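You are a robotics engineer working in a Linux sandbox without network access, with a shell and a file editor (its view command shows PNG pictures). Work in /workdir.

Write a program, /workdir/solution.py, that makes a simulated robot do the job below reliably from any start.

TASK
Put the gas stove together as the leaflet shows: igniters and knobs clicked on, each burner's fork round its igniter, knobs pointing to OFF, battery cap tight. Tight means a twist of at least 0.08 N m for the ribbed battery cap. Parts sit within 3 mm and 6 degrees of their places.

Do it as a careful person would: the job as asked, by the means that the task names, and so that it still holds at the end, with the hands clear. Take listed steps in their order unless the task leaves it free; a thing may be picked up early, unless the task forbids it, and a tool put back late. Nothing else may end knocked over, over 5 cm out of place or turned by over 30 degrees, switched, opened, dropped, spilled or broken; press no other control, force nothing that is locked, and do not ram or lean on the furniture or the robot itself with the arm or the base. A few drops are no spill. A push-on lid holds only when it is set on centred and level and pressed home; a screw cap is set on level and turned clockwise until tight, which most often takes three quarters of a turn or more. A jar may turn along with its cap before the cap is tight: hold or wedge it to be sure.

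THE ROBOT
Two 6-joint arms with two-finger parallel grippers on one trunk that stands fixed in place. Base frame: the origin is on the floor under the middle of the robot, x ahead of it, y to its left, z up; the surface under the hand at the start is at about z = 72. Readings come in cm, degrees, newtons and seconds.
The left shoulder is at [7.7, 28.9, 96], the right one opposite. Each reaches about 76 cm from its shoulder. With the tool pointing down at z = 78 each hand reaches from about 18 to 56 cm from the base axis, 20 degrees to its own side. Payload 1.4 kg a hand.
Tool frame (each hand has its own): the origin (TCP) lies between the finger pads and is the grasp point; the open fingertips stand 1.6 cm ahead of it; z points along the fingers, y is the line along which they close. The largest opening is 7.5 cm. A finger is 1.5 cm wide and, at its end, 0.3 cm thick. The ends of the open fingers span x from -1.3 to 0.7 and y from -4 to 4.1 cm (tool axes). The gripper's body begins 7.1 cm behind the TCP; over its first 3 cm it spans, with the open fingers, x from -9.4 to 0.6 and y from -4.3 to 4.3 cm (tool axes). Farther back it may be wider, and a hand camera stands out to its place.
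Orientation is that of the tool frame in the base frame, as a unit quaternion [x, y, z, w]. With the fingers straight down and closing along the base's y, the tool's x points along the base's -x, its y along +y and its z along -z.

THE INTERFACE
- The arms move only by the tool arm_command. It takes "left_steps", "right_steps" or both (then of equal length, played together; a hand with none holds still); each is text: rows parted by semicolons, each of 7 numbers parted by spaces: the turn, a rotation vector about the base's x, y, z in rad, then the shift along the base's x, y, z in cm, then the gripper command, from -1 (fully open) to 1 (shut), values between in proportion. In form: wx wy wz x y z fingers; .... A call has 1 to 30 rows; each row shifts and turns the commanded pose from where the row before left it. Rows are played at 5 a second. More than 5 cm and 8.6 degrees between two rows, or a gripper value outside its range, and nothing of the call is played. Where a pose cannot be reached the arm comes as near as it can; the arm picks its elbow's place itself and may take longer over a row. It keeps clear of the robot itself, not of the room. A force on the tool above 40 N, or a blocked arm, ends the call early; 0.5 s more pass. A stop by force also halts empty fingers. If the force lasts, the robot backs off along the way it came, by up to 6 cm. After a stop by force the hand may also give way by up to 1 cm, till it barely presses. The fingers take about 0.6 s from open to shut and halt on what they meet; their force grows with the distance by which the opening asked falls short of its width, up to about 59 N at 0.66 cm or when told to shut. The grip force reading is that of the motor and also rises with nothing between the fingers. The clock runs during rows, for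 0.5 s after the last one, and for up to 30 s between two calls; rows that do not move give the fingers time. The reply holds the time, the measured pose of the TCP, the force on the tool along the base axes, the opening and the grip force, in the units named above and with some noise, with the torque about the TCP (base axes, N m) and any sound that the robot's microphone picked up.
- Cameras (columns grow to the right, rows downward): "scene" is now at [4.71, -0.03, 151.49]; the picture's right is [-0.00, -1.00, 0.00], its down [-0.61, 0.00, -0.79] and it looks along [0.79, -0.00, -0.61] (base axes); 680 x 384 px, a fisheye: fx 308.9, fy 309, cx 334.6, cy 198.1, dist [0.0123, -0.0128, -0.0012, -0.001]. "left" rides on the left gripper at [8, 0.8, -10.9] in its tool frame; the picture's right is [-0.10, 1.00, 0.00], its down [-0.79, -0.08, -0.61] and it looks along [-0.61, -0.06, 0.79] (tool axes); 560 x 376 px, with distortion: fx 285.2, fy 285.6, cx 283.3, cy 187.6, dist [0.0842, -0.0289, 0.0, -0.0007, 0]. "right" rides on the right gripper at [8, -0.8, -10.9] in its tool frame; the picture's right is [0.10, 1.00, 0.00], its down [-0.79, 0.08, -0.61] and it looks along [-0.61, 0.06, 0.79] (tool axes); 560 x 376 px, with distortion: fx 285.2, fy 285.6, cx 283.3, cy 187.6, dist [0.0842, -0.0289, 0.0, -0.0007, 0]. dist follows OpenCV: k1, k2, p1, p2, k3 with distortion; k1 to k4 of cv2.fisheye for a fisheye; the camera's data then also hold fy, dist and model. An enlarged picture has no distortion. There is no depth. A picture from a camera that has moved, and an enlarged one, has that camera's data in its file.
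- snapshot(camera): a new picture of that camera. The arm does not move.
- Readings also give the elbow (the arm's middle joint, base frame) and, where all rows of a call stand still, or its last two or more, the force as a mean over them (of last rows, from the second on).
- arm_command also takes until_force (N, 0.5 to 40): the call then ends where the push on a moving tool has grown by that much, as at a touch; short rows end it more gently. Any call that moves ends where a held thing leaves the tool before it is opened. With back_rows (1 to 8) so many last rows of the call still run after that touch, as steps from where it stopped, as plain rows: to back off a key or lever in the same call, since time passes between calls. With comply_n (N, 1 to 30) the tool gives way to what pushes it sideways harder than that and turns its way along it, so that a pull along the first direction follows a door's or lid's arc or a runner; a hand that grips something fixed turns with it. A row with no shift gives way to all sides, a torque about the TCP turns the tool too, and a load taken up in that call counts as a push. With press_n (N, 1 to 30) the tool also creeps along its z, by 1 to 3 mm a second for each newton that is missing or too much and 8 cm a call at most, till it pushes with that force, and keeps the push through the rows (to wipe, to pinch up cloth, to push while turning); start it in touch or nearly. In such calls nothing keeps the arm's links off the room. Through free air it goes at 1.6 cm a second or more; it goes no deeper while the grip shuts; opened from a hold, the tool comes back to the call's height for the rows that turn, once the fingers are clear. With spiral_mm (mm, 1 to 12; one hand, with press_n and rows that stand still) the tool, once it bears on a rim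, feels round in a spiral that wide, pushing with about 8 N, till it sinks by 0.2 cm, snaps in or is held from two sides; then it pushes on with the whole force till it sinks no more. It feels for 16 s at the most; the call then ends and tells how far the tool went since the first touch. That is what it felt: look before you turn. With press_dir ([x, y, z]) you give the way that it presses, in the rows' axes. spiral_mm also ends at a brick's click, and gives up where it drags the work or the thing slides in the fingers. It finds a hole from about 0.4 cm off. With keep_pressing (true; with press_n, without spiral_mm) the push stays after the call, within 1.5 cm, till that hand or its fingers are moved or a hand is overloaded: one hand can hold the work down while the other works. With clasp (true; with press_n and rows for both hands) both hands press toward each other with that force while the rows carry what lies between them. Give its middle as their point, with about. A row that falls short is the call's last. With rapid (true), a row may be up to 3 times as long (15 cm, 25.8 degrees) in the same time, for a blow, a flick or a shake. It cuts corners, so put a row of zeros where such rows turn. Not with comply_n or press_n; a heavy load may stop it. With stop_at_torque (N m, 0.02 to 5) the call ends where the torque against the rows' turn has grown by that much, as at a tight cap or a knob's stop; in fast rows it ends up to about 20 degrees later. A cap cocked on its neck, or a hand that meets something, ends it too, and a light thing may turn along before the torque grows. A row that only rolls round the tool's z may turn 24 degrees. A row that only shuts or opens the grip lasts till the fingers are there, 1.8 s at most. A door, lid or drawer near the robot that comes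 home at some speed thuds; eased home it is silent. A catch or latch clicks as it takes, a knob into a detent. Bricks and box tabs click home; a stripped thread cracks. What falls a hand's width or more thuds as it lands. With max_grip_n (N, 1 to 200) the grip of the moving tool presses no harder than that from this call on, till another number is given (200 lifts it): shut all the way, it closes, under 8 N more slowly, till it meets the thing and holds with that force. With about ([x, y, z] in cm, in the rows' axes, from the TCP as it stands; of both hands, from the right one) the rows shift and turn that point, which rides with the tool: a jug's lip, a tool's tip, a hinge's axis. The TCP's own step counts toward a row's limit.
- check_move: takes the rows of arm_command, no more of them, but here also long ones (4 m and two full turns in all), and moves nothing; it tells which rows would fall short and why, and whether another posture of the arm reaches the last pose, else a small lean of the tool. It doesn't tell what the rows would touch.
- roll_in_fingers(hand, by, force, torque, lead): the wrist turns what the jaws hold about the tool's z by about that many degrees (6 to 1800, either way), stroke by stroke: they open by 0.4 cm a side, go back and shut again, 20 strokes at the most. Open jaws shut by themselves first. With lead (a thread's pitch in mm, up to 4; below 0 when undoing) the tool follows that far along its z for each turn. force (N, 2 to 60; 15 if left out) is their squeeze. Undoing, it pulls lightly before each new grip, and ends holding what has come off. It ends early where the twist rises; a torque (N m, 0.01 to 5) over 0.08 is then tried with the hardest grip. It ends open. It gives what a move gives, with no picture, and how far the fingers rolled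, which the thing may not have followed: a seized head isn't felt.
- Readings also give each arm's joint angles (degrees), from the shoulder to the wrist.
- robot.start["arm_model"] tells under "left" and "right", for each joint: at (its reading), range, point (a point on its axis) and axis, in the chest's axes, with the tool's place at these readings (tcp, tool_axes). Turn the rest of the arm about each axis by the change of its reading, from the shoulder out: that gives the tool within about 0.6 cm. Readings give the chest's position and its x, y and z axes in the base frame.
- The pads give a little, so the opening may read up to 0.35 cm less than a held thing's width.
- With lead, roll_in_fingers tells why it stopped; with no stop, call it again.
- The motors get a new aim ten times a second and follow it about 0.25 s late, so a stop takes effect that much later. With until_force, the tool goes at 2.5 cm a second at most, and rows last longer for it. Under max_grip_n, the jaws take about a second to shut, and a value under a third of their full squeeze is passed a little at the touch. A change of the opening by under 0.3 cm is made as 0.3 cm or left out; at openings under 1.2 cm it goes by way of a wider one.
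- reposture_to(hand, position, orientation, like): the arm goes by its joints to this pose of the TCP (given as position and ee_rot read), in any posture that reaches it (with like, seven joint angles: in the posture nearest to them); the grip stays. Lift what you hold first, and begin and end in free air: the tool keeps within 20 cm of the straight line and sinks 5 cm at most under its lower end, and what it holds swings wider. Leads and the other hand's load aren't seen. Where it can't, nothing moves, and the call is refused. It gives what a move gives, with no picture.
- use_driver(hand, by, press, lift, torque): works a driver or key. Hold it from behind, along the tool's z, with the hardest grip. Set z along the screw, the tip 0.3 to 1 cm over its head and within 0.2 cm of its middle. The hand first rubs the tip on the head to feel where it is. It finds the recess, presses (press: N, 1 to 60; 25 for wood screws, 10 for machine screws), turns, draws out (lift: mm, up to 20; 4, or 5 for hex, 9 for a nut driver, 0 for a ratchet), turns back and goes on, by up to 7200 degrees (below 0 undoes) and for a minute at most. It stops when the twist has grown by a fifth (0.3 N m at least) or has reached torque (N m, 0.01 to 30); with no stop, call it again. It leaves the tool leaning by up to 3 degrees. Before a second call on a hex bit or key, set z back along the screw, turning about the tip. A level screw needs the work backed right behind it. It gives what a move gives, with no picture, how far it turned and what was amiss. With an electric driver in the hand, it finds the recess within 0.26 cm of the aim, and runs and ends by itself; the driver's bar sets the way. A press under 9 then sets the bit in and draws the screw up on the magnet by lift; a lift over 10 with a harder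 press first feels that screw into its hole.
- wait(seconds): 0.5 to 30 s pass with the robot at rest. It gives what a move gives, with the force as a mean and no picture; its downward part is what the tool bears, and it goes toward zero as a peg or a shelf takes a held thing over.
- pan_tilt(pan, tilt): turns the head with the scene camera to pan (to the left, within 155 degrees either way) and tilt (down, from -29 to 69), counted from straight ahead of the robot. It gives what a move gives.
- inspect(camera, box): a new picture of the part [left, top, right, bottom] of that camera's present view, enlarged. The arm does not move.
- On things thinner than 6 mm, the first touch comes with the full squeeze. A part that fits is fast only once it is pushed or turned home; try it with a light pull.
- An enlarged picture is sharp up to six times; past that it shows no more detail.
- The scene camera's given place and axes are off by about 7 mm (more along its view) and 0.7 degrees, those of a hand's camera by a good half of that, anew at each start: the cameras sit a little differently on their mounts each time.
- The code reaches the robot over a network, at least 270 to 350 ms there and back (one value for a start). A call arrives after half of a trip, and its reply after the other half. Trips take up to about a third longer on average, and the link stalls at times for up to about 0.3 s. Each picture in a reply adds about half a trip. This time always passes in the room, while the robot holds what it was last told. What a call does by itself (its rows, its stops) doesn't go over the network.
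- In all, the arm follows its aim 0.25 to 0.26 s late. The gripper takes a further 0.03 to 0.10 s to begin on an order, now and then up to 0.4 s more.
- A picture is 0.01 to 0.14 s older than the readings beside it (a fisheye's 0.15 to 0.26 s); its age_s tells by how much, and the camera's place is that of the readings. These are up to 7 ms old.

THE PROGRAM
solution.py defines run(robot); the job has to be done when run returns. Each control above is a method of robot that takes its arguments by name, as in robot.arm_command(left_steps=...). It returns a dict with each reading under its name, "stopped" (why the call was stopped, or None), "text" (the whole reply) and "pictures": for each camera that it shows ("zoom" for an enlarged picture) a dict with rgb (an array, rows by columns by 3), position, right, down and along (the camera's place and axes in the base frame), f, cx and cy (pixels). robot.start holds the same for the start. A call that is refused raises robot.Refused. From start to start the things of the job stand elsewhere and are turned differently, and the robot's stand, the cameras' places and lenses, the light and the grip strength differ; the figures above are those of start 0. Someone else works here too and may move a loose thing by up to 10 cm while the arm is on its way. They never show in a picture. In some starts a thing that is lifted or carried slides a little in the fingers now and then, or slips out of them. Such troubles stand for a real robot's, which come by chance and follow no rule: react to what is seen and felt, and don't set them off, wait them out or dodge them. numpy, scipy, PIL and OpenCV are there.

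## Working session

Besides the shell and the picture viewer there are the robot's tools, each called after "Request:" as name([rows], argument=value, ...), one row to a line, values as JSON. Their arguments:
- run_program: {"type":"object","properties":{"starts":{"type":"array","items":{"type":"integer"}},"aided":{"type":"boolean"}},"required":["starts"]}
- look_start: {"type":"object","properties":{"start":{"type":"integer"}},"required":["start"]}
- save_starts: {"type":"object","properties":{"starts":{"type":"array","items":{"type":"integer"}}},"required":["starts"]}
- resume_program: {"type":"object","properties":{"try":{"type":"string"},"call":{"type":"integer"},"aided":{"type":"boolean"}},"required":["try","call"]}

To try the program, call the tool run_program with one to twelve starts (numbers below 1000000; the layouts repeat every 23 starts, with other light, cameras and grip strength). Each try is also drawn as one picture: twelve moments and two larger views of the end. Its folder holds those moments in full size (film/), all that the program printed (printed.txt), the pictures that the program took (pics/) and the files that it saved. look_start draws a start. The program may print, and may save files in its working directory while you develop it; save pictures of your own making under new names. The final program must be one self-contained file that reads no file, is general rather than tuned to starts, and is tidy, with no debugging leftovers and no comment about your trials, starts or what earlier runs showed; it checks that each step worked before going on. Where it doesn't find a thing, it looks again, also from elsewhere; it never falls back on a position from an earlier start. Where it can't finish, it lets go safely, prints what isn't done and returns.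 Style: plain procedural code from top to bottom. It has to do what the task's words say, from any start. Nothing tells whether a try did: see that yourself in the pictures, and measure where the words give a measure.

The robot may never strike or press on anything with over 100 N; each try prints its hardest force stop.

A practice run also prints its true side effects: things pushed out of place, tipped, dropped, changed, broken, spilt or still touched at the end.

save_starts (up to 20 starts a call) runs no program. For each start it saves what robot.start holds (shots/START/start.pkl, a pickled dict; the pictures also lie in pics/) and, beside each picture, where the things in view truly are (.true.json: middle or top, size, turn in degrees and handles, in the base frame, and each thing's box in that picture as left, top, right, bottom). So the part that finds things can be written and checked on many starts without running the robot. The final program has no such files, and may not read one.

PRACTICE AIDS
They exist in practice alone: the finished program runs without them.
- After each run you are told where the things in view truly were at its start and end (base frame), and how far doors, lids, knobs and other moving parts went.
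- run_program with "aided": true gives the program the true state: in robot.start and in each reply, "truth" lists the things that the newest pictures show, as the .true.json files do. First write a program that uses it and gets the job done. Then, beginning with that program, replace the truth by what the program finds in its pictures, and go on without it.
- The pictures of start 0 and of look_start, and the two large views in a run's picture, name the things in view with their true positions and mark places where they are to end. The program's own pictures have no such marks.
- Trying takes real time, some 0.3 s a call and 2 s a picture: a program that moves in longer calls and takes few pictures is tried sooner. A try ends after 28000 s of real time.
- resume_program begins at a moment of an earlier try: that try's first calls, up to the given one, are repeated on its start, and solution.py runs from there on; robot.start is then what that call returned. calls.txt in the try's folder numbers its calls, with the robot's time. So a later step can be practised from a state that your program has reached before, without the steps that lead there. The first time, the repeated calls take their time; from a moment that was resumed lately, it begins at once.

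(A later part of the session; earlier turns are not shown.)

```bash
cd /workdir; cat src/f_arm.py src/g_see.py
```

```text
# ---------------------------------------------------------------- arms

UPPER_ARM, FOREARM, WRIST_LINK, ELBOW_BEND = 26.4, 25.225, 7.4, 13.77
WRIST = np.array([-4.4, 0, -16.63])
LOWEST, HIGHEST = np.array([-148, -88, 16, -88, 2, -118]), np.array([173, 118, 175, 88, 178, 118])
PARKED = np.array([-85., 0, 97, 82, 90, 0])
# Per joint: stiffness in N cm a radian, how far it trails a moving command, and how it answers a short pulse.
STIFFNESS = 100 * np.array([80, 80, 80, 13, 13, 13])
LAG = np.array([.5, 1.45, .8, 1.1, .8, .78])
PULSE_START = np.array([[1.2, 2.7, 2, 1.35, 1.35, 1.1], [1.2, 3.7, 2.2, 1.35, 1.35, 1.1]])
PULSE_GAIN = np.array([.35, .85, .7, .4, .4, .4])


def forward(side, q):
    """The tool's pose at these joint angles."""
    heading = turn(UP * -side * q[0])
    pitches = np.radians([q[1], q[1] + q[2] - ELBOW_BEND, q[1] + q[2] + q[3]])
    links = np.array([UPPER_ARM, FOREARM, WRIST_LINK])
    wrist = (6, 30 * side, 96) + heading @ (2 + links @ np.sin(pitches), 0, links @ np.cos(pitches))
    R = heading @ Rotation.from_euler('YXZ', [q[1] + q[2] + q[3], side * (90 - q[4]), -side * q[5]], True).as_matrix()
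    return frame(wrist - R @ WRIST, R)


def backward(side, T):
    """The joint angles for a pose of the tool, and the length of arm left to spare."""
    wrist = apply(T, WRIST) - (6, 30 * side, 96)
    heading = np.degrees(np.arctan2(wrist[1], wrist[0]))
    pitch, swing, roll = Rotation.from_matrix(turn(UP * -heading) @ T[:3, :3]).as_euler('YXZ', True)
    out = length(wrist[:2]) - 2 - WRIST_LINK * np.sin(np.radians(pitch))
    up = wrist[2] - WRIST_LINK * np.cos(np.radians(pitch))
    bend = np.arccos(np.clip((out ** 2 + up ** 2 - UPPER_ARM ** 2 - FOREARM ** 2) / (2 * UPPER_ARM * FOREARM), -1, 1))
    shoulder = np.degrees(np.arctan2(out, up) - np.arctan2(FOREARM * np.sin(bend), UPPER_ARM + FOREARM * np.cos(bend)))
    elbow = np.degrees(bend) + ELBOW_BEND
    q = np.array([-side * heading, shoulder, elbow, pitch % 360 - shoulder - elbow, 90 - side * swing, -side * roll])
    return q, UPPER_ARM + FOREARM - np.hypot(out, up)


def tool_pose(arm, q=None, errors=None):
    """Where the tool truly is at these readings, by the arm's calibrated errors."""
    q, errors = arm['q'] if q is None else q, arm['errors'] if errors is None else errors
    sag = errors[18:] * (np.sin(np.radians([q[1], q[1] + q[2], q[1] + q[2] + q[3]])) - (.8, .8, .4))
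    T = forward(arm['side'], q + errors[6:12] + np.r_[0, sag, 0, 0])
    return twist(errors[:6], np.array([55., 0, TABLE])) @ T @ twist(errors[12:18])


def angles_for(arm, T):
    """The readings at which the tool truly has this pose, and the length of arm left to spare."""
    read = T
    for _ in range(3):
        q, spare = backward(arm['side'], read)
        read = forward(arm['side'], q) @ inverse(tool_pose(arm, q)) @ T
    return backward(arm['side'], read)


def within_limits(q):
    """An arm that is folded tightly follows its commands badly, so that counts as a limit too."""
    return (q > LOWEST + 4).all() and (q < HIGHEST - 4).all() and q[2] < 154


def can_reach(arm, T, margin):
    q, spare = angles_for(arm, T)
    return spare > margin and within_limits(q)


def heading(arm, point):
    return np.degrees(np.arctan2(point[1] - 30 * arm['side'], point[0] - 6))


def reach_of(arm):
    return length(arm['read'][:2, 3] - (6, 30 * arm['side']))


def jacobian(arm, q, point):
    """Turn and shift of a point of the tool for a degree of each joint."""
    T = forward(arm['side'], q)
    return np.array([twist_of(forward(arm['side'], q + dq) @ inverse(T), apply(T, point)) for dq in .01 * np.eye(6)]).T * 100


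def yielding(arm, q, force, point):
    """How far the commands must lie beyond the joints for this point of the tool to exert a force."""
    return np.degrees(np.degrees(jacobian(arm, q, point)[3:].T @ force) / STIFFNESS)


def take_readings(arm, reply):
    name = arm['name']
    T = frame(reply[name + '_position'], Rotation.from_quat(reply[name + '_ee_rot']).as_matrix())
    arm.update(read=T, q=backward(arm['side'], T)[0], width=reply[name + '_width'], text=reply['text'],
               force=np.array(reply[name + '_wrist_force']), torque=np.array(reply[name + '_wrist_torque']))


def renew_aim(arm, rise):
    """Rise clear and give the arm a command that is known exactly, as it is not after a stop."""
    robot, name = arm['robot'], arm['name']
    take_readings(arm, robot.arm_command(**{name + '_steps': ';'.join([f"0 0 0 0 0 {rise / 3} {arm['grip']}"] * 3)}))
    T = arm['read']
    take_readings(arm, robot.reposture_to(hand=name, position=list(T[:3, 3]),
                                          orientation=list(Rotation.from_matrix(T[:3, :3]).as_quat())))
    arm.update(aim=T, aim_q=backward(arm['side'], T)[0], stopped=False)


def play(arm, commands, **options):
    """Command these joint angles, a row each, with rows in between where a step is too long."""
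    rows = []
    for goal in commands:
        start, goal = arm['aim_q'], np.clip(goal, LOWEST, HIGHEST)
        for count in range(1, 99):
            poses = [arm['aim']] + [forward(arm['side'], q) for q in np.linspace(start, goal, count + 1)[1:]]
            steps = np.array([twist_of(b @ inverse(a), a[:3, 3]) for a, b in zip(poses, poses[1:])])
            if length(steps[:, :3]).max() < 8.4 and length(steps[:, 3:]).max() < 4.8:
                break
        rows += [' '.join(f'{value:.6f}' for value in (*np.radians(step[:3]), *step[3:], arm['grip'])) for step in steps]
        arm.update(aim=poses[-1], aim_q=goal)
    for first in range(0, len(rows), 30):
        reply = arm['robot'].arm_command(**{arm['name'] + '_steps': ';'.join(rows[first:first + 30])}, **options)
        take_readings(arm, reply)
        if reply['stopped']:
            note('STOP', reply['stopped'])  # dev
            arm.update(aim=arm['read'], aim_q=arm['q'], stopped=True)
            raise Setback(reply['stopped'])


def load_offset(arm, q):
    held = arm['held']
    return yielding(arm, q, UP * held['weight'], held['in_hand'][:3, 3]) if held else np.zeros(6)


def lead(change):
    """What a command must add to a change of the joints to make up for their friction."""
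    return LAG * np.clip(change / .3, -1, 1)


def glide(arm, waypoints, speed=4., force=np.zeros(3), point=np.zeros(3)):
    """Move through these joint angles at about `speed` cm a row, against a force that grows on the way."""
    path = [arm['q']]
    for goal in waypoints:
        a, b = forward(arm['side'], path[-1]), forward(arm['side'], goal)
        way = max(length(b[:3, 3] - a[:3, 3]), np.abs(goal - path[-1]).max() * .6)
        path += list(np.linspace(path[-1], goal, int(way / speed) + 2)[1:])
    leads = [lead(path[min(k + 3, len(path) - 1)] - path[max(k - 3, 0)]) for k in range(1, len(path))]
    push = yielding(arm, path[-1], force, point)
    commands = [q + leads[k] + load_offset(arm, q) + push * (k + 1) / len(leads) for k, q in enumerate(path[1:])]
    play(arm, commands + commands[-1:] * 2)
    note('glide', arm['name'], reach_of(arm), leads[-1], arm['q'] - path[-1], level=4)  # dev


def straight(arm, T):
    """Joint angles along the straight line from where the tool is to a pose."""
    here = tool_pose(arm)
    change = twist_of(T @ inverse(here), here[:3, 3])
    count = int(max(length(change[3:]) / 3, length(change[:3]) / 10)) + 1
    return [angles_for(arm, twist(change * (k + 1) / count, here[:3, 3]) @ here)[0] for k in range(count)]


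def raised(T, rise):
    return frame(UP * rise) @ T


def drawn_in(arm, T):
    """Joint angles for a pose, brought nearer if the arm would be almost straight, where it moves unsurely."""
    outward = turn(UP * heading(arm, T[:3, 3]))[:, 0]
    return angles_for(arm, frame(-outward * max(1.5 - angles_for(arm, T)[1], 0)) @ T)[0]


def travel(arm, T):
    """Go to a pose: straight up, across at a height that clears everything, and straight down."""
    here = tool_pose(arm)
    level = TABLE + TOP + 8.5 + (max(arm['held']['depth'], 1.6) if arm['held'] else 1.6)
    if length(T[:2, 3] - here[:2, 3]) < 2.5 and length(turn_of(T[:3, :3] @ here[:3, :3].T)) < 12:
        return glide(arm, straight(arm, T))
    up = [raised(here, rise) for rise in np.arange(3, level - here[2, 3] + 2.5, 3)]
    down = [raised(T, rise) for rise in np.arange(0, max(level - T[2, 3], 0) + 2.5, 3)[::-1]]
    glide(arm, [drawn_in(arm, pose) for pose in up + down])


def park(arm):
    if np.abs(arm['q'] - PARKED).max() > 10:
        here = tool_pose(arm)
        way = [drawn_in(arm, raised(here, rise)) for rise in np.arange(3, TABLE + 20 - here[2, 3], 3)]
        glide(arm, way + [np.r_[(2 * arm['q'][0] + PARKED[0]) / 3, PARKED[1:]], PARKED])


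def pulse(arm, change):
    """Shift joints by less than their friction allows a steady command to: by one short push each."""
    q, moving = arm['q'], change != 0
    sense = (change < 0).astype(int), np.arange(6)
    rest = q + load_offset(arm, q)
    size = arm['pulse'][sense] + np.abs(change) / PULSE_GAIN + np.eye(6)[1] * .032 * (reach_of(arm) - 56)
    play(arm, [rest, rest + np.sign(change) * size, rest])
    short = (change - (arm['q'] - q)) * np.sign(change)
    stuck = moving & (np.abs(arm['q'] - q) < .06)
    arm['pulse'][sense] += np.clip(.6 * short / PULSE_GAIN + .15 * stuck, -.6, .6) * moving
    arm['pulse'] = np.clip(arm['pulse'], PULSE_START - 1.2, PULSE_START + 1.2)
    note('pulse', change, arm['q'] - q, level=3)  # dev


def settle(arm, T, point, sideways, above=0., upward=.15, turning=99., leaning=3.):
    """Bring a point of the tool, by pulses, to where the pose T has it, or so far above that the shoulder alone can
    lower it there. The wrist makes up for small misses; the other joints help where the tool is turned or leans."""
    for _ in range(10):
        here, J = tool_pose(arm), jacobian(arm, arm['q'], point)
        miss = twist_of(T @ inverse(here), apply(here, point)) + J[:, 1] * above / J[5, 1]
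        level = miss - J[:, 1] * miss[5] / J[5, 1]
        off, askew, turned = length(level[3:5]), length(level[:2]) > leaning, abs(miss[2]) > turning
        if off < sideways and abs(miss[5]) < upward and not askew and not turned:
            break
        change = np.zeros(6)
        joints, rows = ([1, 3, 4, 5], [2, 3, 4, 5]) if turned else ([1, 3, 4], [3, 4, 5])
        change[joints] = np.linalg.solve(J[np.ix_(rows, joints)], miss[rows])
        if length((level - J @ change + J[:, 1] * miss[5] / J[5, 1])[:2]) > leaning and _ < 6:
            change = np.linalg.solve(J, miss)
            change *= np.abs(change) > .1
        else:
            effect = np.abs(change) * length(J[3:].T)
            change[3:5] *= (effect[3:5] > .55 * sideways) | turned
            change[1] *= effect[1] > .7 * upward
        if not change.any():
            break
        pulse(arm, change * min(1, 2 / np.abs(change).max()))
    note('settled', _, 'off', off, 'dz', miss[5], 'turn', level[:3], level=2)  # dev
    return off


def set_opening(arm, opening):
    arm['grip'] = round(float(np.clip(1 - opening / 3.75, -1, 1)), 4)


def open_to(arm, opening):
    """Open the fingers, with the arm left at rest where it is."""
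    arm['held'] = None
    play(arm, [arm['q']])
    set_opening(arm, opening)
    play(arm, [arm['aim_q']] * 2)


def squeeze(arm, force):
    arm['grip'] = 1
    play(arm, [arm['aim_q']], max_grip_n=force)
    play(arm, [arm['aim_q']] * 2)


# ---------------------------------------------------------------- looking

def new_arm(robot, name):
    """An arm's state. Its camera's true place on the gripper is found from the fingers in the first picture."""
    doubt = spread(.8, .8, 1, 1.2, 1.2, 1.2, .5, .6, .6, 2, 1, 2, .3, .3, .3, .05, .05, .05, .7, .7, .7)
    arm = dict(name=name, side=SIDE[name], robot=robot, grip=-1, held=None, errors=np.zeros(len(doubt)), doubt=doubt,
               pulse=PULSE_START.copy())
    take_readings(arm, robot.start)
    picture = read_picture(robot.start['pictures'][name])
    picture['pose'] = arm['given_mount'] = inverse(arm['read']) @ picture['pose']
    T, share, _ = fit_pose(picture, fingers_shape(arm['width']), np.eye(4), spread(.4, .4, .4, .3, .3, .3))
    note('fingers', name, share, twist_of(T))  # dev
    arm['mount'] = inverse(T) @ picture['pose']
    arm['lens'] = {key: picture[key] for key in ('focus', 'middle', 'dist', 'model', 'size')}
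    return arm


def box_around(view, points, margin):
    """The box of a camera's view that holds these points."""
    pixels = project(view, points)
    size = min((pixels.max(0) - pixels.min(0)).max() + 2 * margin, view['size'].min())
    corner = np.clip((pixels.max(0) + pixels.min(0) - size) / 2, 0, view['size'] - size)
    return [int(value) for value in (*corner, *(corner + size))]


def hand_picture(arm, points=None, margin=25):
    """A picture from the hand, enlarged round the points if there are any, with the fingers left out."""
    if points is None:
        data = arm['robot'].snapshot(camera=arm['name'])['pictures'][arm['name']]
    else:
        box = box_around(dict(arm['lens'], pose=tool_pose(arm) @ arm['mount']), points, margin)
        data = arm['robot'].inspect(camera=arm['name'], box=box)['pictures']['zoom']
    picture = read_picture(data)
    arm['q'] = backward(arm['side'], picture['pose'] @ inverse(arm['given_mount']))[0]
    picture['pose'] = tool_pose(arm) @ arm['mount']
    for piece in FINGER_PIECES:
        for side in (1, -1):
            corners = np.array([(x, side * (arm['width'] / 2 + y), z) for x, z, *span in piece for y in span])
            hide(picture, apply(tool_pose(arm), corners), int(1 + picture['focus'][0] / 190))
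    return picture


def tool_rotation(yaw, tilt):
    """The tool pointing down and, by the tilt, forward along the yaw, with the fingers side by side."""
    return turn(UP * yaw) @ turn((0, 180 - tilt, 0))


def calibrate(job, arm):
    """Find the arm's errors from how the stove looks to its camera from several poses."""
    side, views = arm['side'], 0
    for x, y, z, tilt, swing in ((14, -16, 19, 15, 0), (12, -6, 16, 35, 0), (3, -12, 15, 25, -15), (18, -13, 14, 5, -25),
                                 (8, -18, 13, 40, 20), (12, -2, 13, 35, 0)):
        point = apply(job['stove'], (-side * x, y, z))
        poses = [frame(point, tool_rotation(heading(arm, point) + side * swing, more)) for more in range(tilt, 56, 5)]
        poses = [T for T in poses if can_reach(arm, T, 2)]
        if not poses:
            continue
        travel(arm, poses[0])
        picture, pivot = hand_picture(arm), tool_pose(arm)[:3, 3]
        H = np.array([twist_of(tool_pose(arm, errors=arm['errors'] + change) @ inverse(tool_pose(arm)), pivot)
                      for change in -.01 * np.eye(len(arm['errors']))]).T * 100
        doubt = H @ arm['doubt'] @ H.T + spread(.12, .12, .15, .08, .08, .05)
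        T, share, left = fit_pose(picture, SHAPES['stove'], job['stove'], doubt, standing(job), pivot)
        note('calibrate', share, twist_of(T @ inverse(job['stove']), pivot))  # dev
        keep('calibrate', picture, [('stove', T)])  # dev
        if share > .6:
            gain = arm['doubt'] @ H.T @ np.linalg.inv(doubt)
            arm['errors'] = arm['errors'] + gain @ twist_of(T @ inverse(job['stove']), pivot)
            arm['doubt'] = arm['doubt'] - gain @ (doubt - left) @ gain.T
            views += 1
    note('errors', arm['errors'])  # dev
    return views


def standing(job):
    """The shapes and poses of the parts that are already on the stove."""
    return [(SHAPES[kind], job['stove'] @ seat) for kind, seat in job['seated']]


def scene_pictures(job, offsets, size=190):
    """Enlarged pictures from the head, round places beside the stove, their pose corrected by how the stove looks."""
    robot, stove = job['robot'], job['stove']
    robot.pan_tilt(pan=float(np.degrees(np.arctan2(stove[1, 3], stove[0, 3]))), tilt=52)
    wide = read_picture(robot.snapshot(camera='scene')['pictures']['scene'])
    pictures = []
    for offset in [(0, -5), *offsets]:
        box = box_around(wide, apply(stove, [(*offset, 1)]), size / 2)
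        pictures.append(read_picture(robot.inspect(camera='scene', box=box)['pictures']['zoom']))
    T, share, _ = fit_pose(pictures[0], SHAPES['stove'], stove, spread(.8, .8, 3, 1.5, 1.5, 1), standing(job))
    note('scene', share, twist_of(T @ inverse(stove), stove[:3, 3]))  # dev
    if share < .5:
        raise Setback('the stove is not clearly seen')
    if not job['things']:
        job['stove'] = upright((*T[:2, 3], TABLE), yaw_of(T))
    for picture in pictures:
        picture['pose'] = job['stove'] @ inverse(T) @ picture['pose']
    return pictures


def survey(job):
    robot, views = job['robot'], []
    for pan in (0, 45, -45):
        robot.pan_tilt(pan=pan, tilt=52)
        views.append(find_stove(read_picture(robot.snapshot(camera='scene')['pictures']['scene'])))
        if views[-1][0] > .85:
            break
    job['stove'] = max(views, key=lambda view: view[0])[1]
    pictures = scene_pictures(job, [(-38, -5), (38, -5)])
    job['things'] = find_things(pictures, ON_TABLE, table_grid(job['stove'][:3, 3], 70, .45))
    for picture in pictures: keep('survey', picture, [(t['kind'], t['pose']) for t in job['things']])  # dev
    for rack in [thing['pose'] for thing in job['things'] if thing['kind'] == 'rack']:
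        job['things'] += [dict(kind=kind, pose=rack @ frame((x, 0, z))) for kind, x, z in IN_RACK]
    job['outline'] = outline_of(job)


def outline_of(job):
    """The hull of everything that stands on the table, within which there surely is table."""
    things = [dict(kind='stove', pose=job['stove'])] + job['things']
    points = np.vstack([apply(thing['pose'], SHAPES[thing['kind']]['points']) for thing in things])
    return cv2.convexHull(points[:, :2].astype(np.float32))
```

```bash
cd /workdir; cat src/h_plan.py src/z_run.py
```

```text
# ---------------------------------------------------------------- choosing grasps

PAD, NIB = np.array([-.1, 0, 1.05]), np.array([.6, 0, 1.6])
TILTS = [*range(0, 51, 5), 53, 56, 58, 60]
EASY, BLOCKED = 80, 200


def grasp(kind, part, yaw, tilt, side=1):
    """The tool's pose in a part's frame. A drip ring is pinched across its sloping flange, from one side."""
    R = tool_rotation(yaw, tilt)
    if kind == 'drip ring':
        R = turn(UP * yaw) @ turn((-52 * side, 0, 0)) @ tool_rotation(0, 0)
        return frame(turn(UP * yaw) @ (0, 6.57 * side, 1.4) - R @ PAD, R)
    back = 3.4 if kind == 'pan support' else .09 * max(tilt - 50, 0)
    return frame((*(turn(UP * yaw) @ (-back, 0, 0) - R @ PAD)[:2], part['tip'] - (R @ NIB)[2]), R)


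def grasp_yaws(kind, part, radial):
    """The directions, in a part's frame, from which it can be taken by an arm that comes from the radial one."""
    if kind == 'drip ring':
        return np.arange(0, 360, 10)
    fixed = {'knob': (90, 270), 'pan support': (45, 135, 225, 315)} if part['tip'] else {}
    return [yaw for yaw in fixed.get(kind, radial + np.arange(-60, 61, 10))
            if abs(wrap(yaw - radial)) < 110 and not (kind.endswith('head') and abs(wrap(yaw, 180)) < 40)]


def obstacles(job, skip=None):
    """What the gripper must keep clear of, as boxes with round corners: pose, half sizes, radius, height."""
    stove = job['stove']
    found = [(stove, (20, 12.6), .4, TOP), (stove @ frame((22, 6.5, 0)), (1.2, 0), .5, 3.5)]
    found += [(stove @ frame((x, PANEL_Y, 0)), (0, 0), 1., TOP + 1.9) for x in (-BURNER_X, 0, BURNER_X)]
    placed = [(kind, stove @ seat) for kind, seat in job['seated']]
    for kind, T in placed + [(thing['kind'], thing['pose']) for thing in job['things'] if thing is not skip]:
        size = ((12, 2), 0) if kind == 'rack' else ((0, 0), SHAPES[kind]['radius'])
        found.append((T, *size, SHAPES[kind]['height']))
    return found


def clearance(boxes, points):
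    """For each point, its distance from the nearest box."""
    gaps = [np.full(len(points), 99.)]
    for T, half, radius, height in boxes:
        local = apply(inverse(T), points)
        beside = length(np.maximum(np.abs(local[:, :2]) - half, 0)) - radius
        gaps.append(np.hypot(np.maximum(beside, 0), np.maximum(local[:, 2] - height, 0)))
    return np.min(gaps, 0)


def finger_points(opening, tips):
    """Points all over the outer faces of the fingers."""
    corners = np.array([(x, opening / 2 + outer, z) for x, z, _, outer in FINGER_PIECES[0][0 if tips else 2:] + FINGER_PIECES[1]])
    points = np.vstack([np.linspace(a, b, 6) for k, a in enumerate(corners) for b in corners[k + 1:k + 5]])
    return np.vstack([points, points * (1, -1, 1)])


def posture_cost(arm, T, fingers, ground, boxes, margin):
    """How awkward a pose of the tool is: the wrist's swing, and nearness to things other than the ground."""
    q, spare = angles_for(arm, T)
    if spare < margin or not within_limits(q):
        return np.inf
    camera = apply(T, [arm['mount'][:3, 3], arm['mount'][:3, 3] + (-1, 0, -2.5)])
    higher = [box for box in boxes if box[0][2, 3] + box[3] > ground + .1]
    gap = min(clearance(boxes, camera).min() - 1.9, camera[:, 2].min() - TABLE - 1.3, clearance(higher, apply(T, fingers)).min())
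    strain = abs(q[4] - 90) / 2 + abs(q[5]) / 12 + 50 * max(1.5 - spare, 0) + max(q[2] - 140, 0)
    return strain + 25 * max(1 - gap, 0) ** 2 + BLOCKED * (gap < .15)


def end_yaws(kind, free, yaw, radial):
    """The turns about its axis that a part may have at its goal. The fingers must miss the sockets round a well."""
    if kind == 'drip ring':
        return [quarter + aside - yaw for quarter in range(0, 360, 90) for aside in (-20, -10, 0, 10, 20)]
    return radial - yaw + np.arange(-60, 61, 10) if free else np.arange(0, 360, SHAPES[kind]['period'])


def plan_move(job, thing, part, goals, wish=None):
    """The cheapest way to take a thing to one of the goals, with the thing's pose at the end. With a wish,
    the goals are only places on the way, where the thing is to come as near to that pose as it can."""
    kind, period = thing['kind'], SHAPES[thing['kind']]['period']
    best, boxes, fetch = dict(cost=np.inf), obstacles(job, thing), wish is not None
    opened, shut = finger_points(min(part['width'] + part['play'], 7.5), True), finger_points(part['width'] + 1, fetch)
    ways = [(0, 1), (0, -1)] if kind == 'drip ring' else [(tilt, 1) for tilt in TILTS if tilt <= part['steep']]
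    for tilt, side in ways:
        for arm in job['arms'].values() if tilt < best['cost'] else ():
            yaws = grasp_yaws(kind, part, heading(arm, thing['pose'][:3, 3]) - yaw_of(thing['pose']))
            picks = [(tilt + posture_cost(arm, thing['pose'] @ grasp(kind, part, yaw, tilt, side), opened,
                                          thing['pose'][2, 3], boxes, .2), yaw) for yaw in yaws]
            for cost, yaw in sorted(picks)[:None if period else 1]:
                G = grasp(kind, part, yaw, tilt, side)
                ends = [goal @ upright((0, 0, 0), extra) for goal in goals if cost < best['cost']
                        for extra in end_yaws(kind, fetch or not period, yaw, heading(arm, goal[:3, 3]) - yaw_of(goal))]
                for end in ends:
                    total = cost + (shortfall(end, wish, period) if fetch else 0)
                    if total < best['cost']:
                        total += posture_cost(arm, raised(end @ G, part['stop']), shut, end[2, 3], boxes, 2)
                    if total < best['cost']:
                        best = dict(cost=total, thing=thing, part=part, arm=arm, grasp=G, end=end, fetch=fetch)
    return best


def shortfall(T, wish, period):
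    return length(T[:3, 3] - wish[:3, 3]) / 2 + (abs(wrap(yaw_of(T) - yaw_of(wish), period)) * .7 if period else 0)


def free_places(job, thing, near, shun=None):
    """Some places to stand a thing on: on the stove's panel, and on the table within the outline of the first layout."""
    radius, boxes = SHAPES[thing['kind']]['radius'], obstacles(job, thing)
    grid = table_grid(job['stove'][:3, 3], 60, 2.)
    grid = grid[clearance(boxes, grid) > radius + (4 if radius < 4 else 1.5)]
    grid = grid[[cv2.pointPolygonTest(job['outline'], tuple(point[:2]), True) > radius for point in grid]]
    grid = grid[length(grid - shun) > radius + 18] if shun is not None else grid
    places = []
    for point in grid[np.argsort(length(grid - near))]:
        if len(places) < 4 and all(length(point - place) > 6 for place in places):
            places.append(point)
    panel = apply(job['stove'], [(x, -9.5, TOP) for x in (-16.3, -4.7, 4.7, 16.3)])
    places += list(panel[clearance(boxes[1:], panel) > radius + .8]) if radius < 3 and shun is None else []
    return [upright(place) for place in places]


def next_move(job, thing, goal, patient):
    """Take the thing to its goal if that is easy; else bring it nearer or turn it; else clear away what hinders both."""
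    def options(job):
        direct = plan_move(job, thing, HANDLING[thing['kind']], [goal])
        if direct['cost'] < (EASY if patient else BLOCKED) or thing['kind'] not in FETCHING:
            return direct
        fetch = plan_move(job, thing, FETCHING[thing['kind']], free_places(job, thing, goal[:3, 3]), goal)
        return fetch if fetch['cost'] < BLOCKED else direct

    plan = options(job)
    for other in sorted(job['things'], key=lambda other: length(other['pose'][:3, 3] - thing['pose'][:3, 3]))[1:5]:
        if plan['cost'] >= BLOCKED and other['kind'] in FETCHING:
            if options(dict(job, things=[kept for kept in job['things'] if kept is not other]))['cost'] < BLOCKED:
                wish = upright(other['pose'][:3, 3], yaw_of(job['stove']))
                places = free_places(job, other, wish[:3, 3], thing['pose'][:3, 3])
                plan = min(plan, plan_move(job, other, FETCHING[other['kind']], places, wish), key=lambda plan: plan['cost'])
    if plan['cost'] == np.inf:
        raise Setback(f"the {thing['kind']} is out of reach")
    note('plan', plan['thing']['kind'], plan['fetch'], plan['cost'], plan['arm']['name'], 180 - lean_of(plan['grasp']))  # dev
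    return plan
# ---------------------------------------------------------------- the job

def steps():
    """The leaflet's steps in order: the part, and the side of the stove that it goes on."""
    sized = lambda part: [('large ' + part, -1), ('small ' + part, 1)]
    both = lambda part: [(part, -1), (part, 1)]
    return (both('igniter') + both('mixer tube') + both('drip ring') + sized('burner head') + sized('flame ring')
            + sized('burner cap') + both('bezel') + [('battery', 0)] + both('knob') + [('battery cap', 0)] + both('pan support'))


def make_room(job, arm):
    for other in job['arms'].values():
        if other is not arm:
            park(other)


def fit_part(job, kind, side):
    goal = job['stove'] @ seat_of(kind, side)
    for attempt in range(5):
        thing = min((thing for thing in job['things'] if thing['kind'] == kind), key=lambda thing: length(thing['pose'][:3, 3] - goal[:3, 3]))
        plan = next_move(job, thing, goal, attempt < 2)
        arm = plan['arm']
        make_room(job, arm)
        DEV['seat'] = inverse(job['stove']) @ plan['end']  # dev
        take(job, arm, plan['thing'], plan['part'], plan['grasp'])
        if not plan['fetch']:
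            return put(job, arm, inverse(job['stove']) @ plan['end'])
        set_down(job, arm, plan['end'])
        checkpoint(job, 'fetched')  # dev


def begin(robot):
    if RESUME: return restore(robot)  # dev
    job = dict(robot=robot, arms={name: new_arm(robot, name) for name in SIDE}, things=[], seated=[])
    for arm in job['arms'].values():
        renew_aim(arm, 0.)
        park(arm)
    survey(job)
    for arm in job['arms'].values():
        calibrate(job, arm)
        park(arm)
    return job


def run(robot):
    robot = Proxy(robot)  # dev
    job = begin(robot)
    for number, (kind, side) in enumerate(steps()):
        if number < job.get('step', 0) or not wanted_step(robot, number): continue  # dev
        job['step'] = number; checkpoint(job, f'{number} {kind} {side}')  # dev
        if number >= UNTIL: return  # dev
        try:
            fit_part(job, kind, side)
        except Setback as trouble:
            note('SETBACK', trouble, level=0)  # dev
            for arm in job['arms'].values():
                if np.abs(arm['q'] - PARKED).max() > 10:
                    keep('setback', hand_picture(arm), [])  # dev
                    open_to(arm, min(arm['width'] + 1.5, 7.5))
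                    renew_aim(arm, 4.)
    checkpoint(job, 'end')  # dev
    for arm in job['arms'].values():
        park(arm)
```

```bash
cd /workdir; cat src/i_handle.py; cat dev/build.py; cat dev/t20.py
```

```text
# ---------------------------------------------------------------- measuring parts

def picture_of(arm, kind, T, margin):
    r, h = SHAPES[kind]['radius'], SHAPES[kind]['height']
    corners = apply(T, [(x, y, z) for x, y in ((r, 0), (-r, 0), (0, r), (0, -r)) for z in (0, h)])
    return hand_picture(arm, corners if r < 4 else None, margin)


def look_at_thing(job, arm, thing, doubt):
    """Measure where a loose thing stands. Gives the share of its edges that the hand's camera confirms."""
    kind = thing['kind']
    picture = picture_of(arm, kind, thing['pose'], 18 + 25 * np.sqrt(doubt[3, 3] + doubt[4, 4]))
    rack = [(SHAPES['rack'], other['pose']) for other in job['things'] if other['kind'] == 'rack']
    T, share, doubt = fit_pose(picture, SHAPES[kind], thing['pose'], doubt, rack)
    note('thing', kind, share, twist_of(T @ inverse(thing['pose']), T[:3, 3]), T[2, 3] - TABLE)  # dev
    keep('thing', picture, [(kind, T)])  # dev
    if share > .5:
        thing.update(pose=T, doubt=doubt)
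    return share


def held_pose(arm):
    return tool_pose(arm) @ arm['held']['in_hand']


def look_at_held(arm, slack=.12):
    """Measure how a part sits in the fingers."""
    held = arm['held']
    picture, tool = picture_of(arm, held['kind'], held_pose(arm), 15), tool_pose(arm)
    axes = np.kron(np.eye(2), tool[:3, :3])
    doubt = axes @ spread(8 * slack, 12 * slack, 8 * slack, slack, slack / 2, slack) @ axes.T
    T, share, _ = fit_pose(picture, SHAPES[held['kind']], held_pose(arm), doubt, pivot=apply(tool, PAD))
    note('held', share, twist_of(inverse(tool) @ T @ inverse(held['in_hand']), PAD))  # dev
    keep('held', picture, [(held['kind'], held_pose(arm)), (held['kind'], T)])  # dev
    if share > .5:
        held['in_hand'] = inverse(tool) @ T
    return share


def look_at_stove(job, arm, extra=()):
    """The stove's pose as this hand's camera has it now."""
    picture, tool, held = hand_picture(arm), tool_pose(arm), arm['held']
    others = standing(job) + list(extra) + ([(SHAPES[held['kind']], held_pose(arm))] if held else [])
    T, share, left = fit_pose(picture, SHAPES['stove'], job['stove'], spread(.4, .4, .7, .3, .3, .2), others, tool[:3, 3])
    note('stove', share, twist_of(T @ inverse(job['stove']), tool[:3, 3]), np.sqrt(np.diag(left)) * 10)  # dev
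    keep('stove', picture, [('stove', T)] + ([(held['kind'], held_pose(arm))] if held else []))  # dev
    return T


def look_at_seat(job, arm, kind, seat):
    """The pose of a part that was let go on its seat, in the stove's frame, and the share of its edges confirmed."""
    stove = look_at_stove(job, arm, [(SHAPES[kind], job['stove'] @ seat)])
    picture = picture_of(arm, kind, stove @ seat, 25)
    others = [(SHAPES[other], stove @ place) for other, place in job['seated']] + [(SHAPES['stove'], stove)]
    T, share, _ = fit_pose(picture, SHAPES[kind], stove @ seat, spread(2, 2, 3, .08, .08, .4), others)
    note('seated', kind, share, twist_of(inverse(stove) @ T @ inverse(seat), seat[:3, 3]))  # dev
    keep('seated', picture, [('stove', stove), (kind, T)])  # dev
    return inverse(stove) @ T, share


# ---------------------------------------------------------------- taking and putting

def backed(kind, T, distance):
    """A pose of the tool, drawn back the way it comes to a part of this kind."""
    return T @ frame(-UP * distance) if kind == 'drip ring' else raised(T, distance)


def along_sight(arm, point, rise):
    """The shift that raises a point without moving it in the hand camera's picture."""
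    ray = point - (tool_pose(arm) @ arm['mount'])[:3, 3]
    return frame(ray * rise / min(ray[2], -.3 * length(ray)))


def lower_by_shoulder(arm, drop, point, force=1.5):
    """Lower a point of the tool while friction holds all other joints still."""
    q = arm['q']
    change = np.eye(6)[1] * (LAG[1] - drop / jacobian(arm, q, point)[5, 1])
    play(arm, [q + load_offset(arm, q) + (change + yielding(arm, q, -UP * force, point)) * share for share in (.6, .85, 1, 1)])


def take(job, arm, thing, part, G):
    """Grip a thing. Where the grasp is at its very bottom, the fingertips first come to rest on the ground."""
    kind, ground, touch = thing['kind'], thing['pose'][2, 3], not part['tip']
    over = lambda rise: backed(kind, raised(thing['pose'] @ G, ground - thing['pose'][2, 3]), rise)
    set_opening(arm, part['width'] + part['play'])
    travel(arm, over(SHAPES[kind]['height'] - part['tip'] + 2.2))
    if look_at_thing(job, arm, thing, spread(.4, .4, 7, .7, .7, .15)) < .5:
        raise Setback(f'the {kind} is not where it was')
    glide(arm, straight(arm, over(.6 if touch else 1.2 * (kind == 'drip ring'))), 2)
    look_at_thing(job, arm, thing, thing['doubt'] + spread(.2, .2, .3, .08, .08, .06))
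    if kind == 'drip ring':
        settle(arm, over(1), PAD, .2, 0, .2, leaning=2)
    settle(arm, over(0), PAD, .2, .6 * touch, .45 if touch else .2)
    if touch:
        lower_by_shoulder(arm, tool_pose(arm)[2, 3] - over(-.15)[2, 3], PAD)
    note('down', twist_of(tool_pose(arm) @ inverse(over(0)), over(0)[:3, 3]), arm['force'])  # dev
    squeeze(arm, part['grip'])
    in_hand = inverse(tool_pose(arm)) @ thing['pose']
    note('gripped', arm['width'], twist_of(in_hand @ G, PAD), 'nib', apply(tool_pose(arm), NIB)[2] - thing['pose'][2, 3])  # dev
    in_hand[1, 3] -= apply(in_hand, apply(G, PAD))[1]
    if abs(arm['width'] - part['width'] + .15) > .45:
        raise Setback(f'the {kind} is not in the fingers')
    arm['held'] = dict(part, kind=kind, in_hand=in_hand, depth=G[2, 3])
    job['things'] = [other for other in job['things'] if other is not thing]
    glide(arm, straight(arm, raised(tool_pose(arm), 3)), 1.5)


def let_go(arm):
    kind = arm['held']['kind']
    open_to(arm, arm['held']['width'] + min(arm['held']['play'], 1.2))
    if arm['stopped']:
        renew_aim(arm, 3.)
    else:
        glide(arm, straight(arm, backed(kind, tool_pose(arm), 3.5)), 2)


def height_over(arm, goal):
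    return held_pose(arm)[2, 3] - goal[2, 3]


def set_down(job, arm, end):
    """Stand the held thing on a free place."""
    held = arm['held']
    travel(arm, raised(end, 1.) @ inverse(held['in_hand']))
    lower_by_shoulder(arm, height_over(arm, end) + .2, held['in_hand'][:3, 3])
    job['things'].append(dict(kind=held['kind'], pose=upright((*held_pose(arm)[:2, 3], end[2, 3]), yaw_of(held_pose(arm)))))
    let_go(arm)


def enter(job, arm, seat):
    """Lower the held part into the mouth of its seat. Where it lands on the rim, that touch tells how far it is from
    the camera, and the next try is aimed anew. Gives the seat's pose."""
    held = arm['held']
    goal = look_at_stove(job, arm) @ seat
    for nudge in ((0, 0), (0, 0), (.2, 0), (-.2, 0), (0, .15), (0, -.15), (.4, 0), (-.4, 0)):
        aside = frame(turn(UP * heading(arm, goal[:3, 3])) @ (*nudge, 0))
        seated, point = aside @ goal @ inverse(held['in_hand']), held['in_hand'][:3, 3]
        glide(arm, straight(arm, raised(seated, held['mouth'] + .6)), 2)
        shape = SHAPES[held['kind']]
        settle(arm, raised(seated, held['mouth']), point, held['aim'], .6, .35,
               min(1, 4 / shape['radius']) if shape['period'] else 99, min(2, 7 / shape['radius']))
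        report(arm, goal, 'aimed', True)  # dev
        lower_by_shoulder(arm, height_over(arm, goal) - max(held['mouth'] - .7, -.1), point, 2)
        goal = look_at_stove(job, arm) @ seat
        report(arm, goal, 'entered', True)  # dev
        over = height_over(arm, goal) - held['mouth']
        if over < -.27:
            return goal
        if globals().get('ONCE') and nudge != (0, 0): return goal  # dev
        ray = apply(tool_pose(arm), point) - apply(tool_pose(arm), arm['mount'][:3, 3])
        held['in_hand'] = frame(tool_pose(arm)[:3, :3].T @ ray * np.clip(-.6 * over / ray[2], -.025, .025)) @ held['in_hand']
        glide(arm, straight(arm, raised(tool_pose(arm), 1.2)), 1.5)
    raise Setback(f"the {held['kind']} does not go into its place")


def push_home(arm):
    """Push the held part straight down, briefly and harder each time, until it clicks."""
    q, point = arm['q'], arm['held']['in_hand'][:3, 3]
    for force in range(arm['held']['push'], 37, 4):
        push = yielding(arm, q, -UP * force, point)
        try:
            play(arm, [q + push * share for share in (.3, .65, 1, 1, .5, 0)])
        except Setback:
            pass
        report(arm, DEV['goal'], f'pushed {force}', True)  # dev
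        if 'snap' in arm['text'] or 'click' in arm['text']:
            return True
    return False


def screw_home(job, arm, goal):
    """Turn the held cap clockwise, stroke by stroke, until it is tight."""
    held, axis = arm['held'], held_pose(arm)[:3, 3]
    start = tool_pose(arm)
    radial = wrap(heading(arm, axis) - yaw_of(start) - 180)
    poses = [twist(np.r_[0, 0, radial + yaw, 0, 0, 0], axis) @ start for yaw in range(50, -51, -10)]
    poses = [T for T in poses if can_reach(arm, T, 1.6)]
    for stroke in range(10):
        open_to(arm, 4.6)
        glide(arm, straight(arm, poses[0]), 4)
        settle(arm, poses[0], PAD, .2, 0, .2)
        squeeze(arm, held['grip'])
        arm['held'] = held
        note('stroke from', arm['q'] - angles_for(arm, poses[0])[0], arm['width'], arm['torque'])  # dev
        glide(arm, [angles_for(arm, T)[0] for T in poses[1:]], 4, -UP * 2, PAD)
        note('stroke', stroke, len(poses), 'lag', twist_of(tool_pose(arm) @ inverse(poses[-1]), axis), arm['torque'], arm['force'], arm['width'])  # dev
        keep('stroke', picture_of(arm, 'battery cap', goal, 25), [('battery cap', goal)])  # dev


def put(job, arm, seat):
    held = arm['held']
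    travel(arm, raised(job['stove'] @ seat, held['hover']) @ inverse(held['in_hand']))
    look_at_held(arm)
    goal = enter(job, arm, seat)
    DEV['goal'] = goal  # dev
    drop = height_over(arm, goal) - held['stop']
    if drop > .5:
        glide(arm, straight(arm, raised(tool_pose(arm), -drop)), .7, -UP * 2, held['in_hand'][:3, 3])
        report(arm, goal, 'lowered', True)  # dev
    if held['push']:
        push_home(arm)
    if held['kind'] == 'battery cap':
        job['busy'] = (arm['name'], goal); checkpoint(job, 'before screw')  # dev
        screw_home(job, arm, goal)
    let_go(arm)
    look_at_seat(job, arm, held['kind'], seat)
    job['seated'].append((held['kind'], seat))
"""build.py [--final] [--from RUN CALL] [--level N] [--tail file] [NAME=value ...]"""
import sys,glob,base64,os,re
a=sys.argv[1:];os.chdir('/workdir')
parts=[open(f).read().rstrip('\n')+'\n\n\n' for f in sorted(glob.glob('src/[a-z]_*.py'))]
text=''.join(parts).rstrip('\n')+'\n'
if '--final' in a:
    text=''.join(l for l in text.splitlines(True) if not l.rstrip().endswith('# dev'))
else:
    res=None
    if '--from' in a:
        i=a.index('--from');d=glob.glob('runs/%03d_*'%int(a[i+1])+(a[i+3] if len(a)>i+3 and a[i+3].startswith('start') else ''))[0];res=base64.b64encode(open(d+'/state%04d.pkl'%int(a[i+2]),'rb').read())
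    lv=int(a[a.index('--level')+1]) if '--level' in a else 1
    import pickle
    if not os.path.exists('dev/keys.txt'):
        K={}
        for s in range(20):
            d=pickle.load(open(f'shots/{s}/start.pkl','rb'));K[round(d['left_position'][1]+d['right_position'][0],2)]=s
        open('dev/keys.txt','w').write(repr(K))
    text+='\nKEYS='+open('dev/keys.txt').read()
    text+='\n\nLEVEL=%d\nRESUME=%r\nUNTIL=99\n'%(lv,res)+''.join(x+'\n' for x in a if re.match(r'^[A-Z_]+=',x))+open('dev/harness.py').read()
    if '--tail' in a: text+='\n'+open('dev/'+a[a.index('--tail')+1]).read()
import dis,builtins,types
def codes(c):
    yield c
    for k in c.co_consts:
        if isinstance(k,types.CodeType): yield from codes(k)
C=compile(text,'solution.py','exec');defined={i.argval for i in dis.get_instructions(C) if i.opname in('STORE_NAME','STORE_GLOBAL')}|set(dir(builtins))
used={i.argval for c in codes(C) for i in dis.get_instructions(c) if i.opname in('LOAD_GLOBAL','LOAD_NAME')}-{'__name__'}
assert not used-defined,used-defined
if '--final' in a: print('unused',defined-used-set(dir(builtins)))
open('solution.py','w').write(text);print('built',len(text.splitlines()),'lines')
from show import *
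import makers
globals().update({k:v for k,v in g.items() if not k.startswith('__')})
def fork_turn(picture,kind,T):
    r=SHAPES[kind]['radius'];out=[]
    y=-r-np.linspace(.15,1.3,6)
    prongs=np.array([(x,b,2.3) for x in(-.85,.85) for b in y]);gaps=np.array([(x,b,2.3) for x in(-1.6,0,1.6) for b in y])
    sides=np.array([(x,b,2.3) for x in(-1.08,-.62,.62,1.08) for b in y])
    maps=edge_maps(picture,1.5)
    for yaw in np.arange(0,360,3):
        U=T@upright((0,0,0),yaw);px,ac=normals(picture,apply(U,sides),np.tile(U[:3,1],(len(sides),1)))
        layer=np.round(np.arctan2(ac[:,1],ac[:,0])/(np.pi/8)).astype(int)%8;cell=np.clip(px+.5,0,picture['size']-1).astype(int)
        e=np.where(in_view(picture,px),maps[layer,cell[:,1],cell[:,0]],.06).mean()
        out.append((e,share_of(picture,'light',apply(U,prongs))-share_of(picture,'light',apply(U,gaps))*.5,yaw_of(U)))
    return np.array(out)
L=pickle.load(open('layouts.pkl','rb'))
def top(o,sc):
    i=sc.argmax();rest=sc[np.abs(wrap(o[:,2]-o[i,2]))>25].max();return f'{o[i,2]:.0f}({sc[i]:.2f}/{rest:.2f})'
for s,(S,th) in L.items():
    ps,_,_=makers.survey_pics(s);w=read_picture(rawpic(f'011_start{s}',4));m,T=find_stove(w);T2,q,_=fit_pose(ps[1],SHAPES['stove'],T,spread(.8,.8,3,1.2,1.2,1));E=S@inverse(T2)
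    tr={t['name']:t['yaw'] for f in glob.glob(f'/workdir/shots/{s}/pics/*.true.json') for t in json.load(open(f))['things']}
    for p in ps:p['pose']=E@p['pose']
    for t in th:
        if t['kind'].endswith('head'):
            r=[]
            for p in ps:
                if in_view(p,project(p,t['pose'][:3,3][None]))[0]: o=fork_turn(p,t['kind'],t['pose']);r+=[top(o,o[:,0]),top(o,o[:,1]),top(o,o[:,0]+o[:,1]/2),'|']
            print(s,t['kind'][:5],'true',tr.get(t['kind']),'was',round(yaw_of(t['pose'])),*r)
p=kept(glob.glob('/workdir/runs/021_start8/k0066*')[0]);o=fork_turn(p,*p['items'][0]);print(top(o,o[:,0]),top(o,o[:,1]))
```

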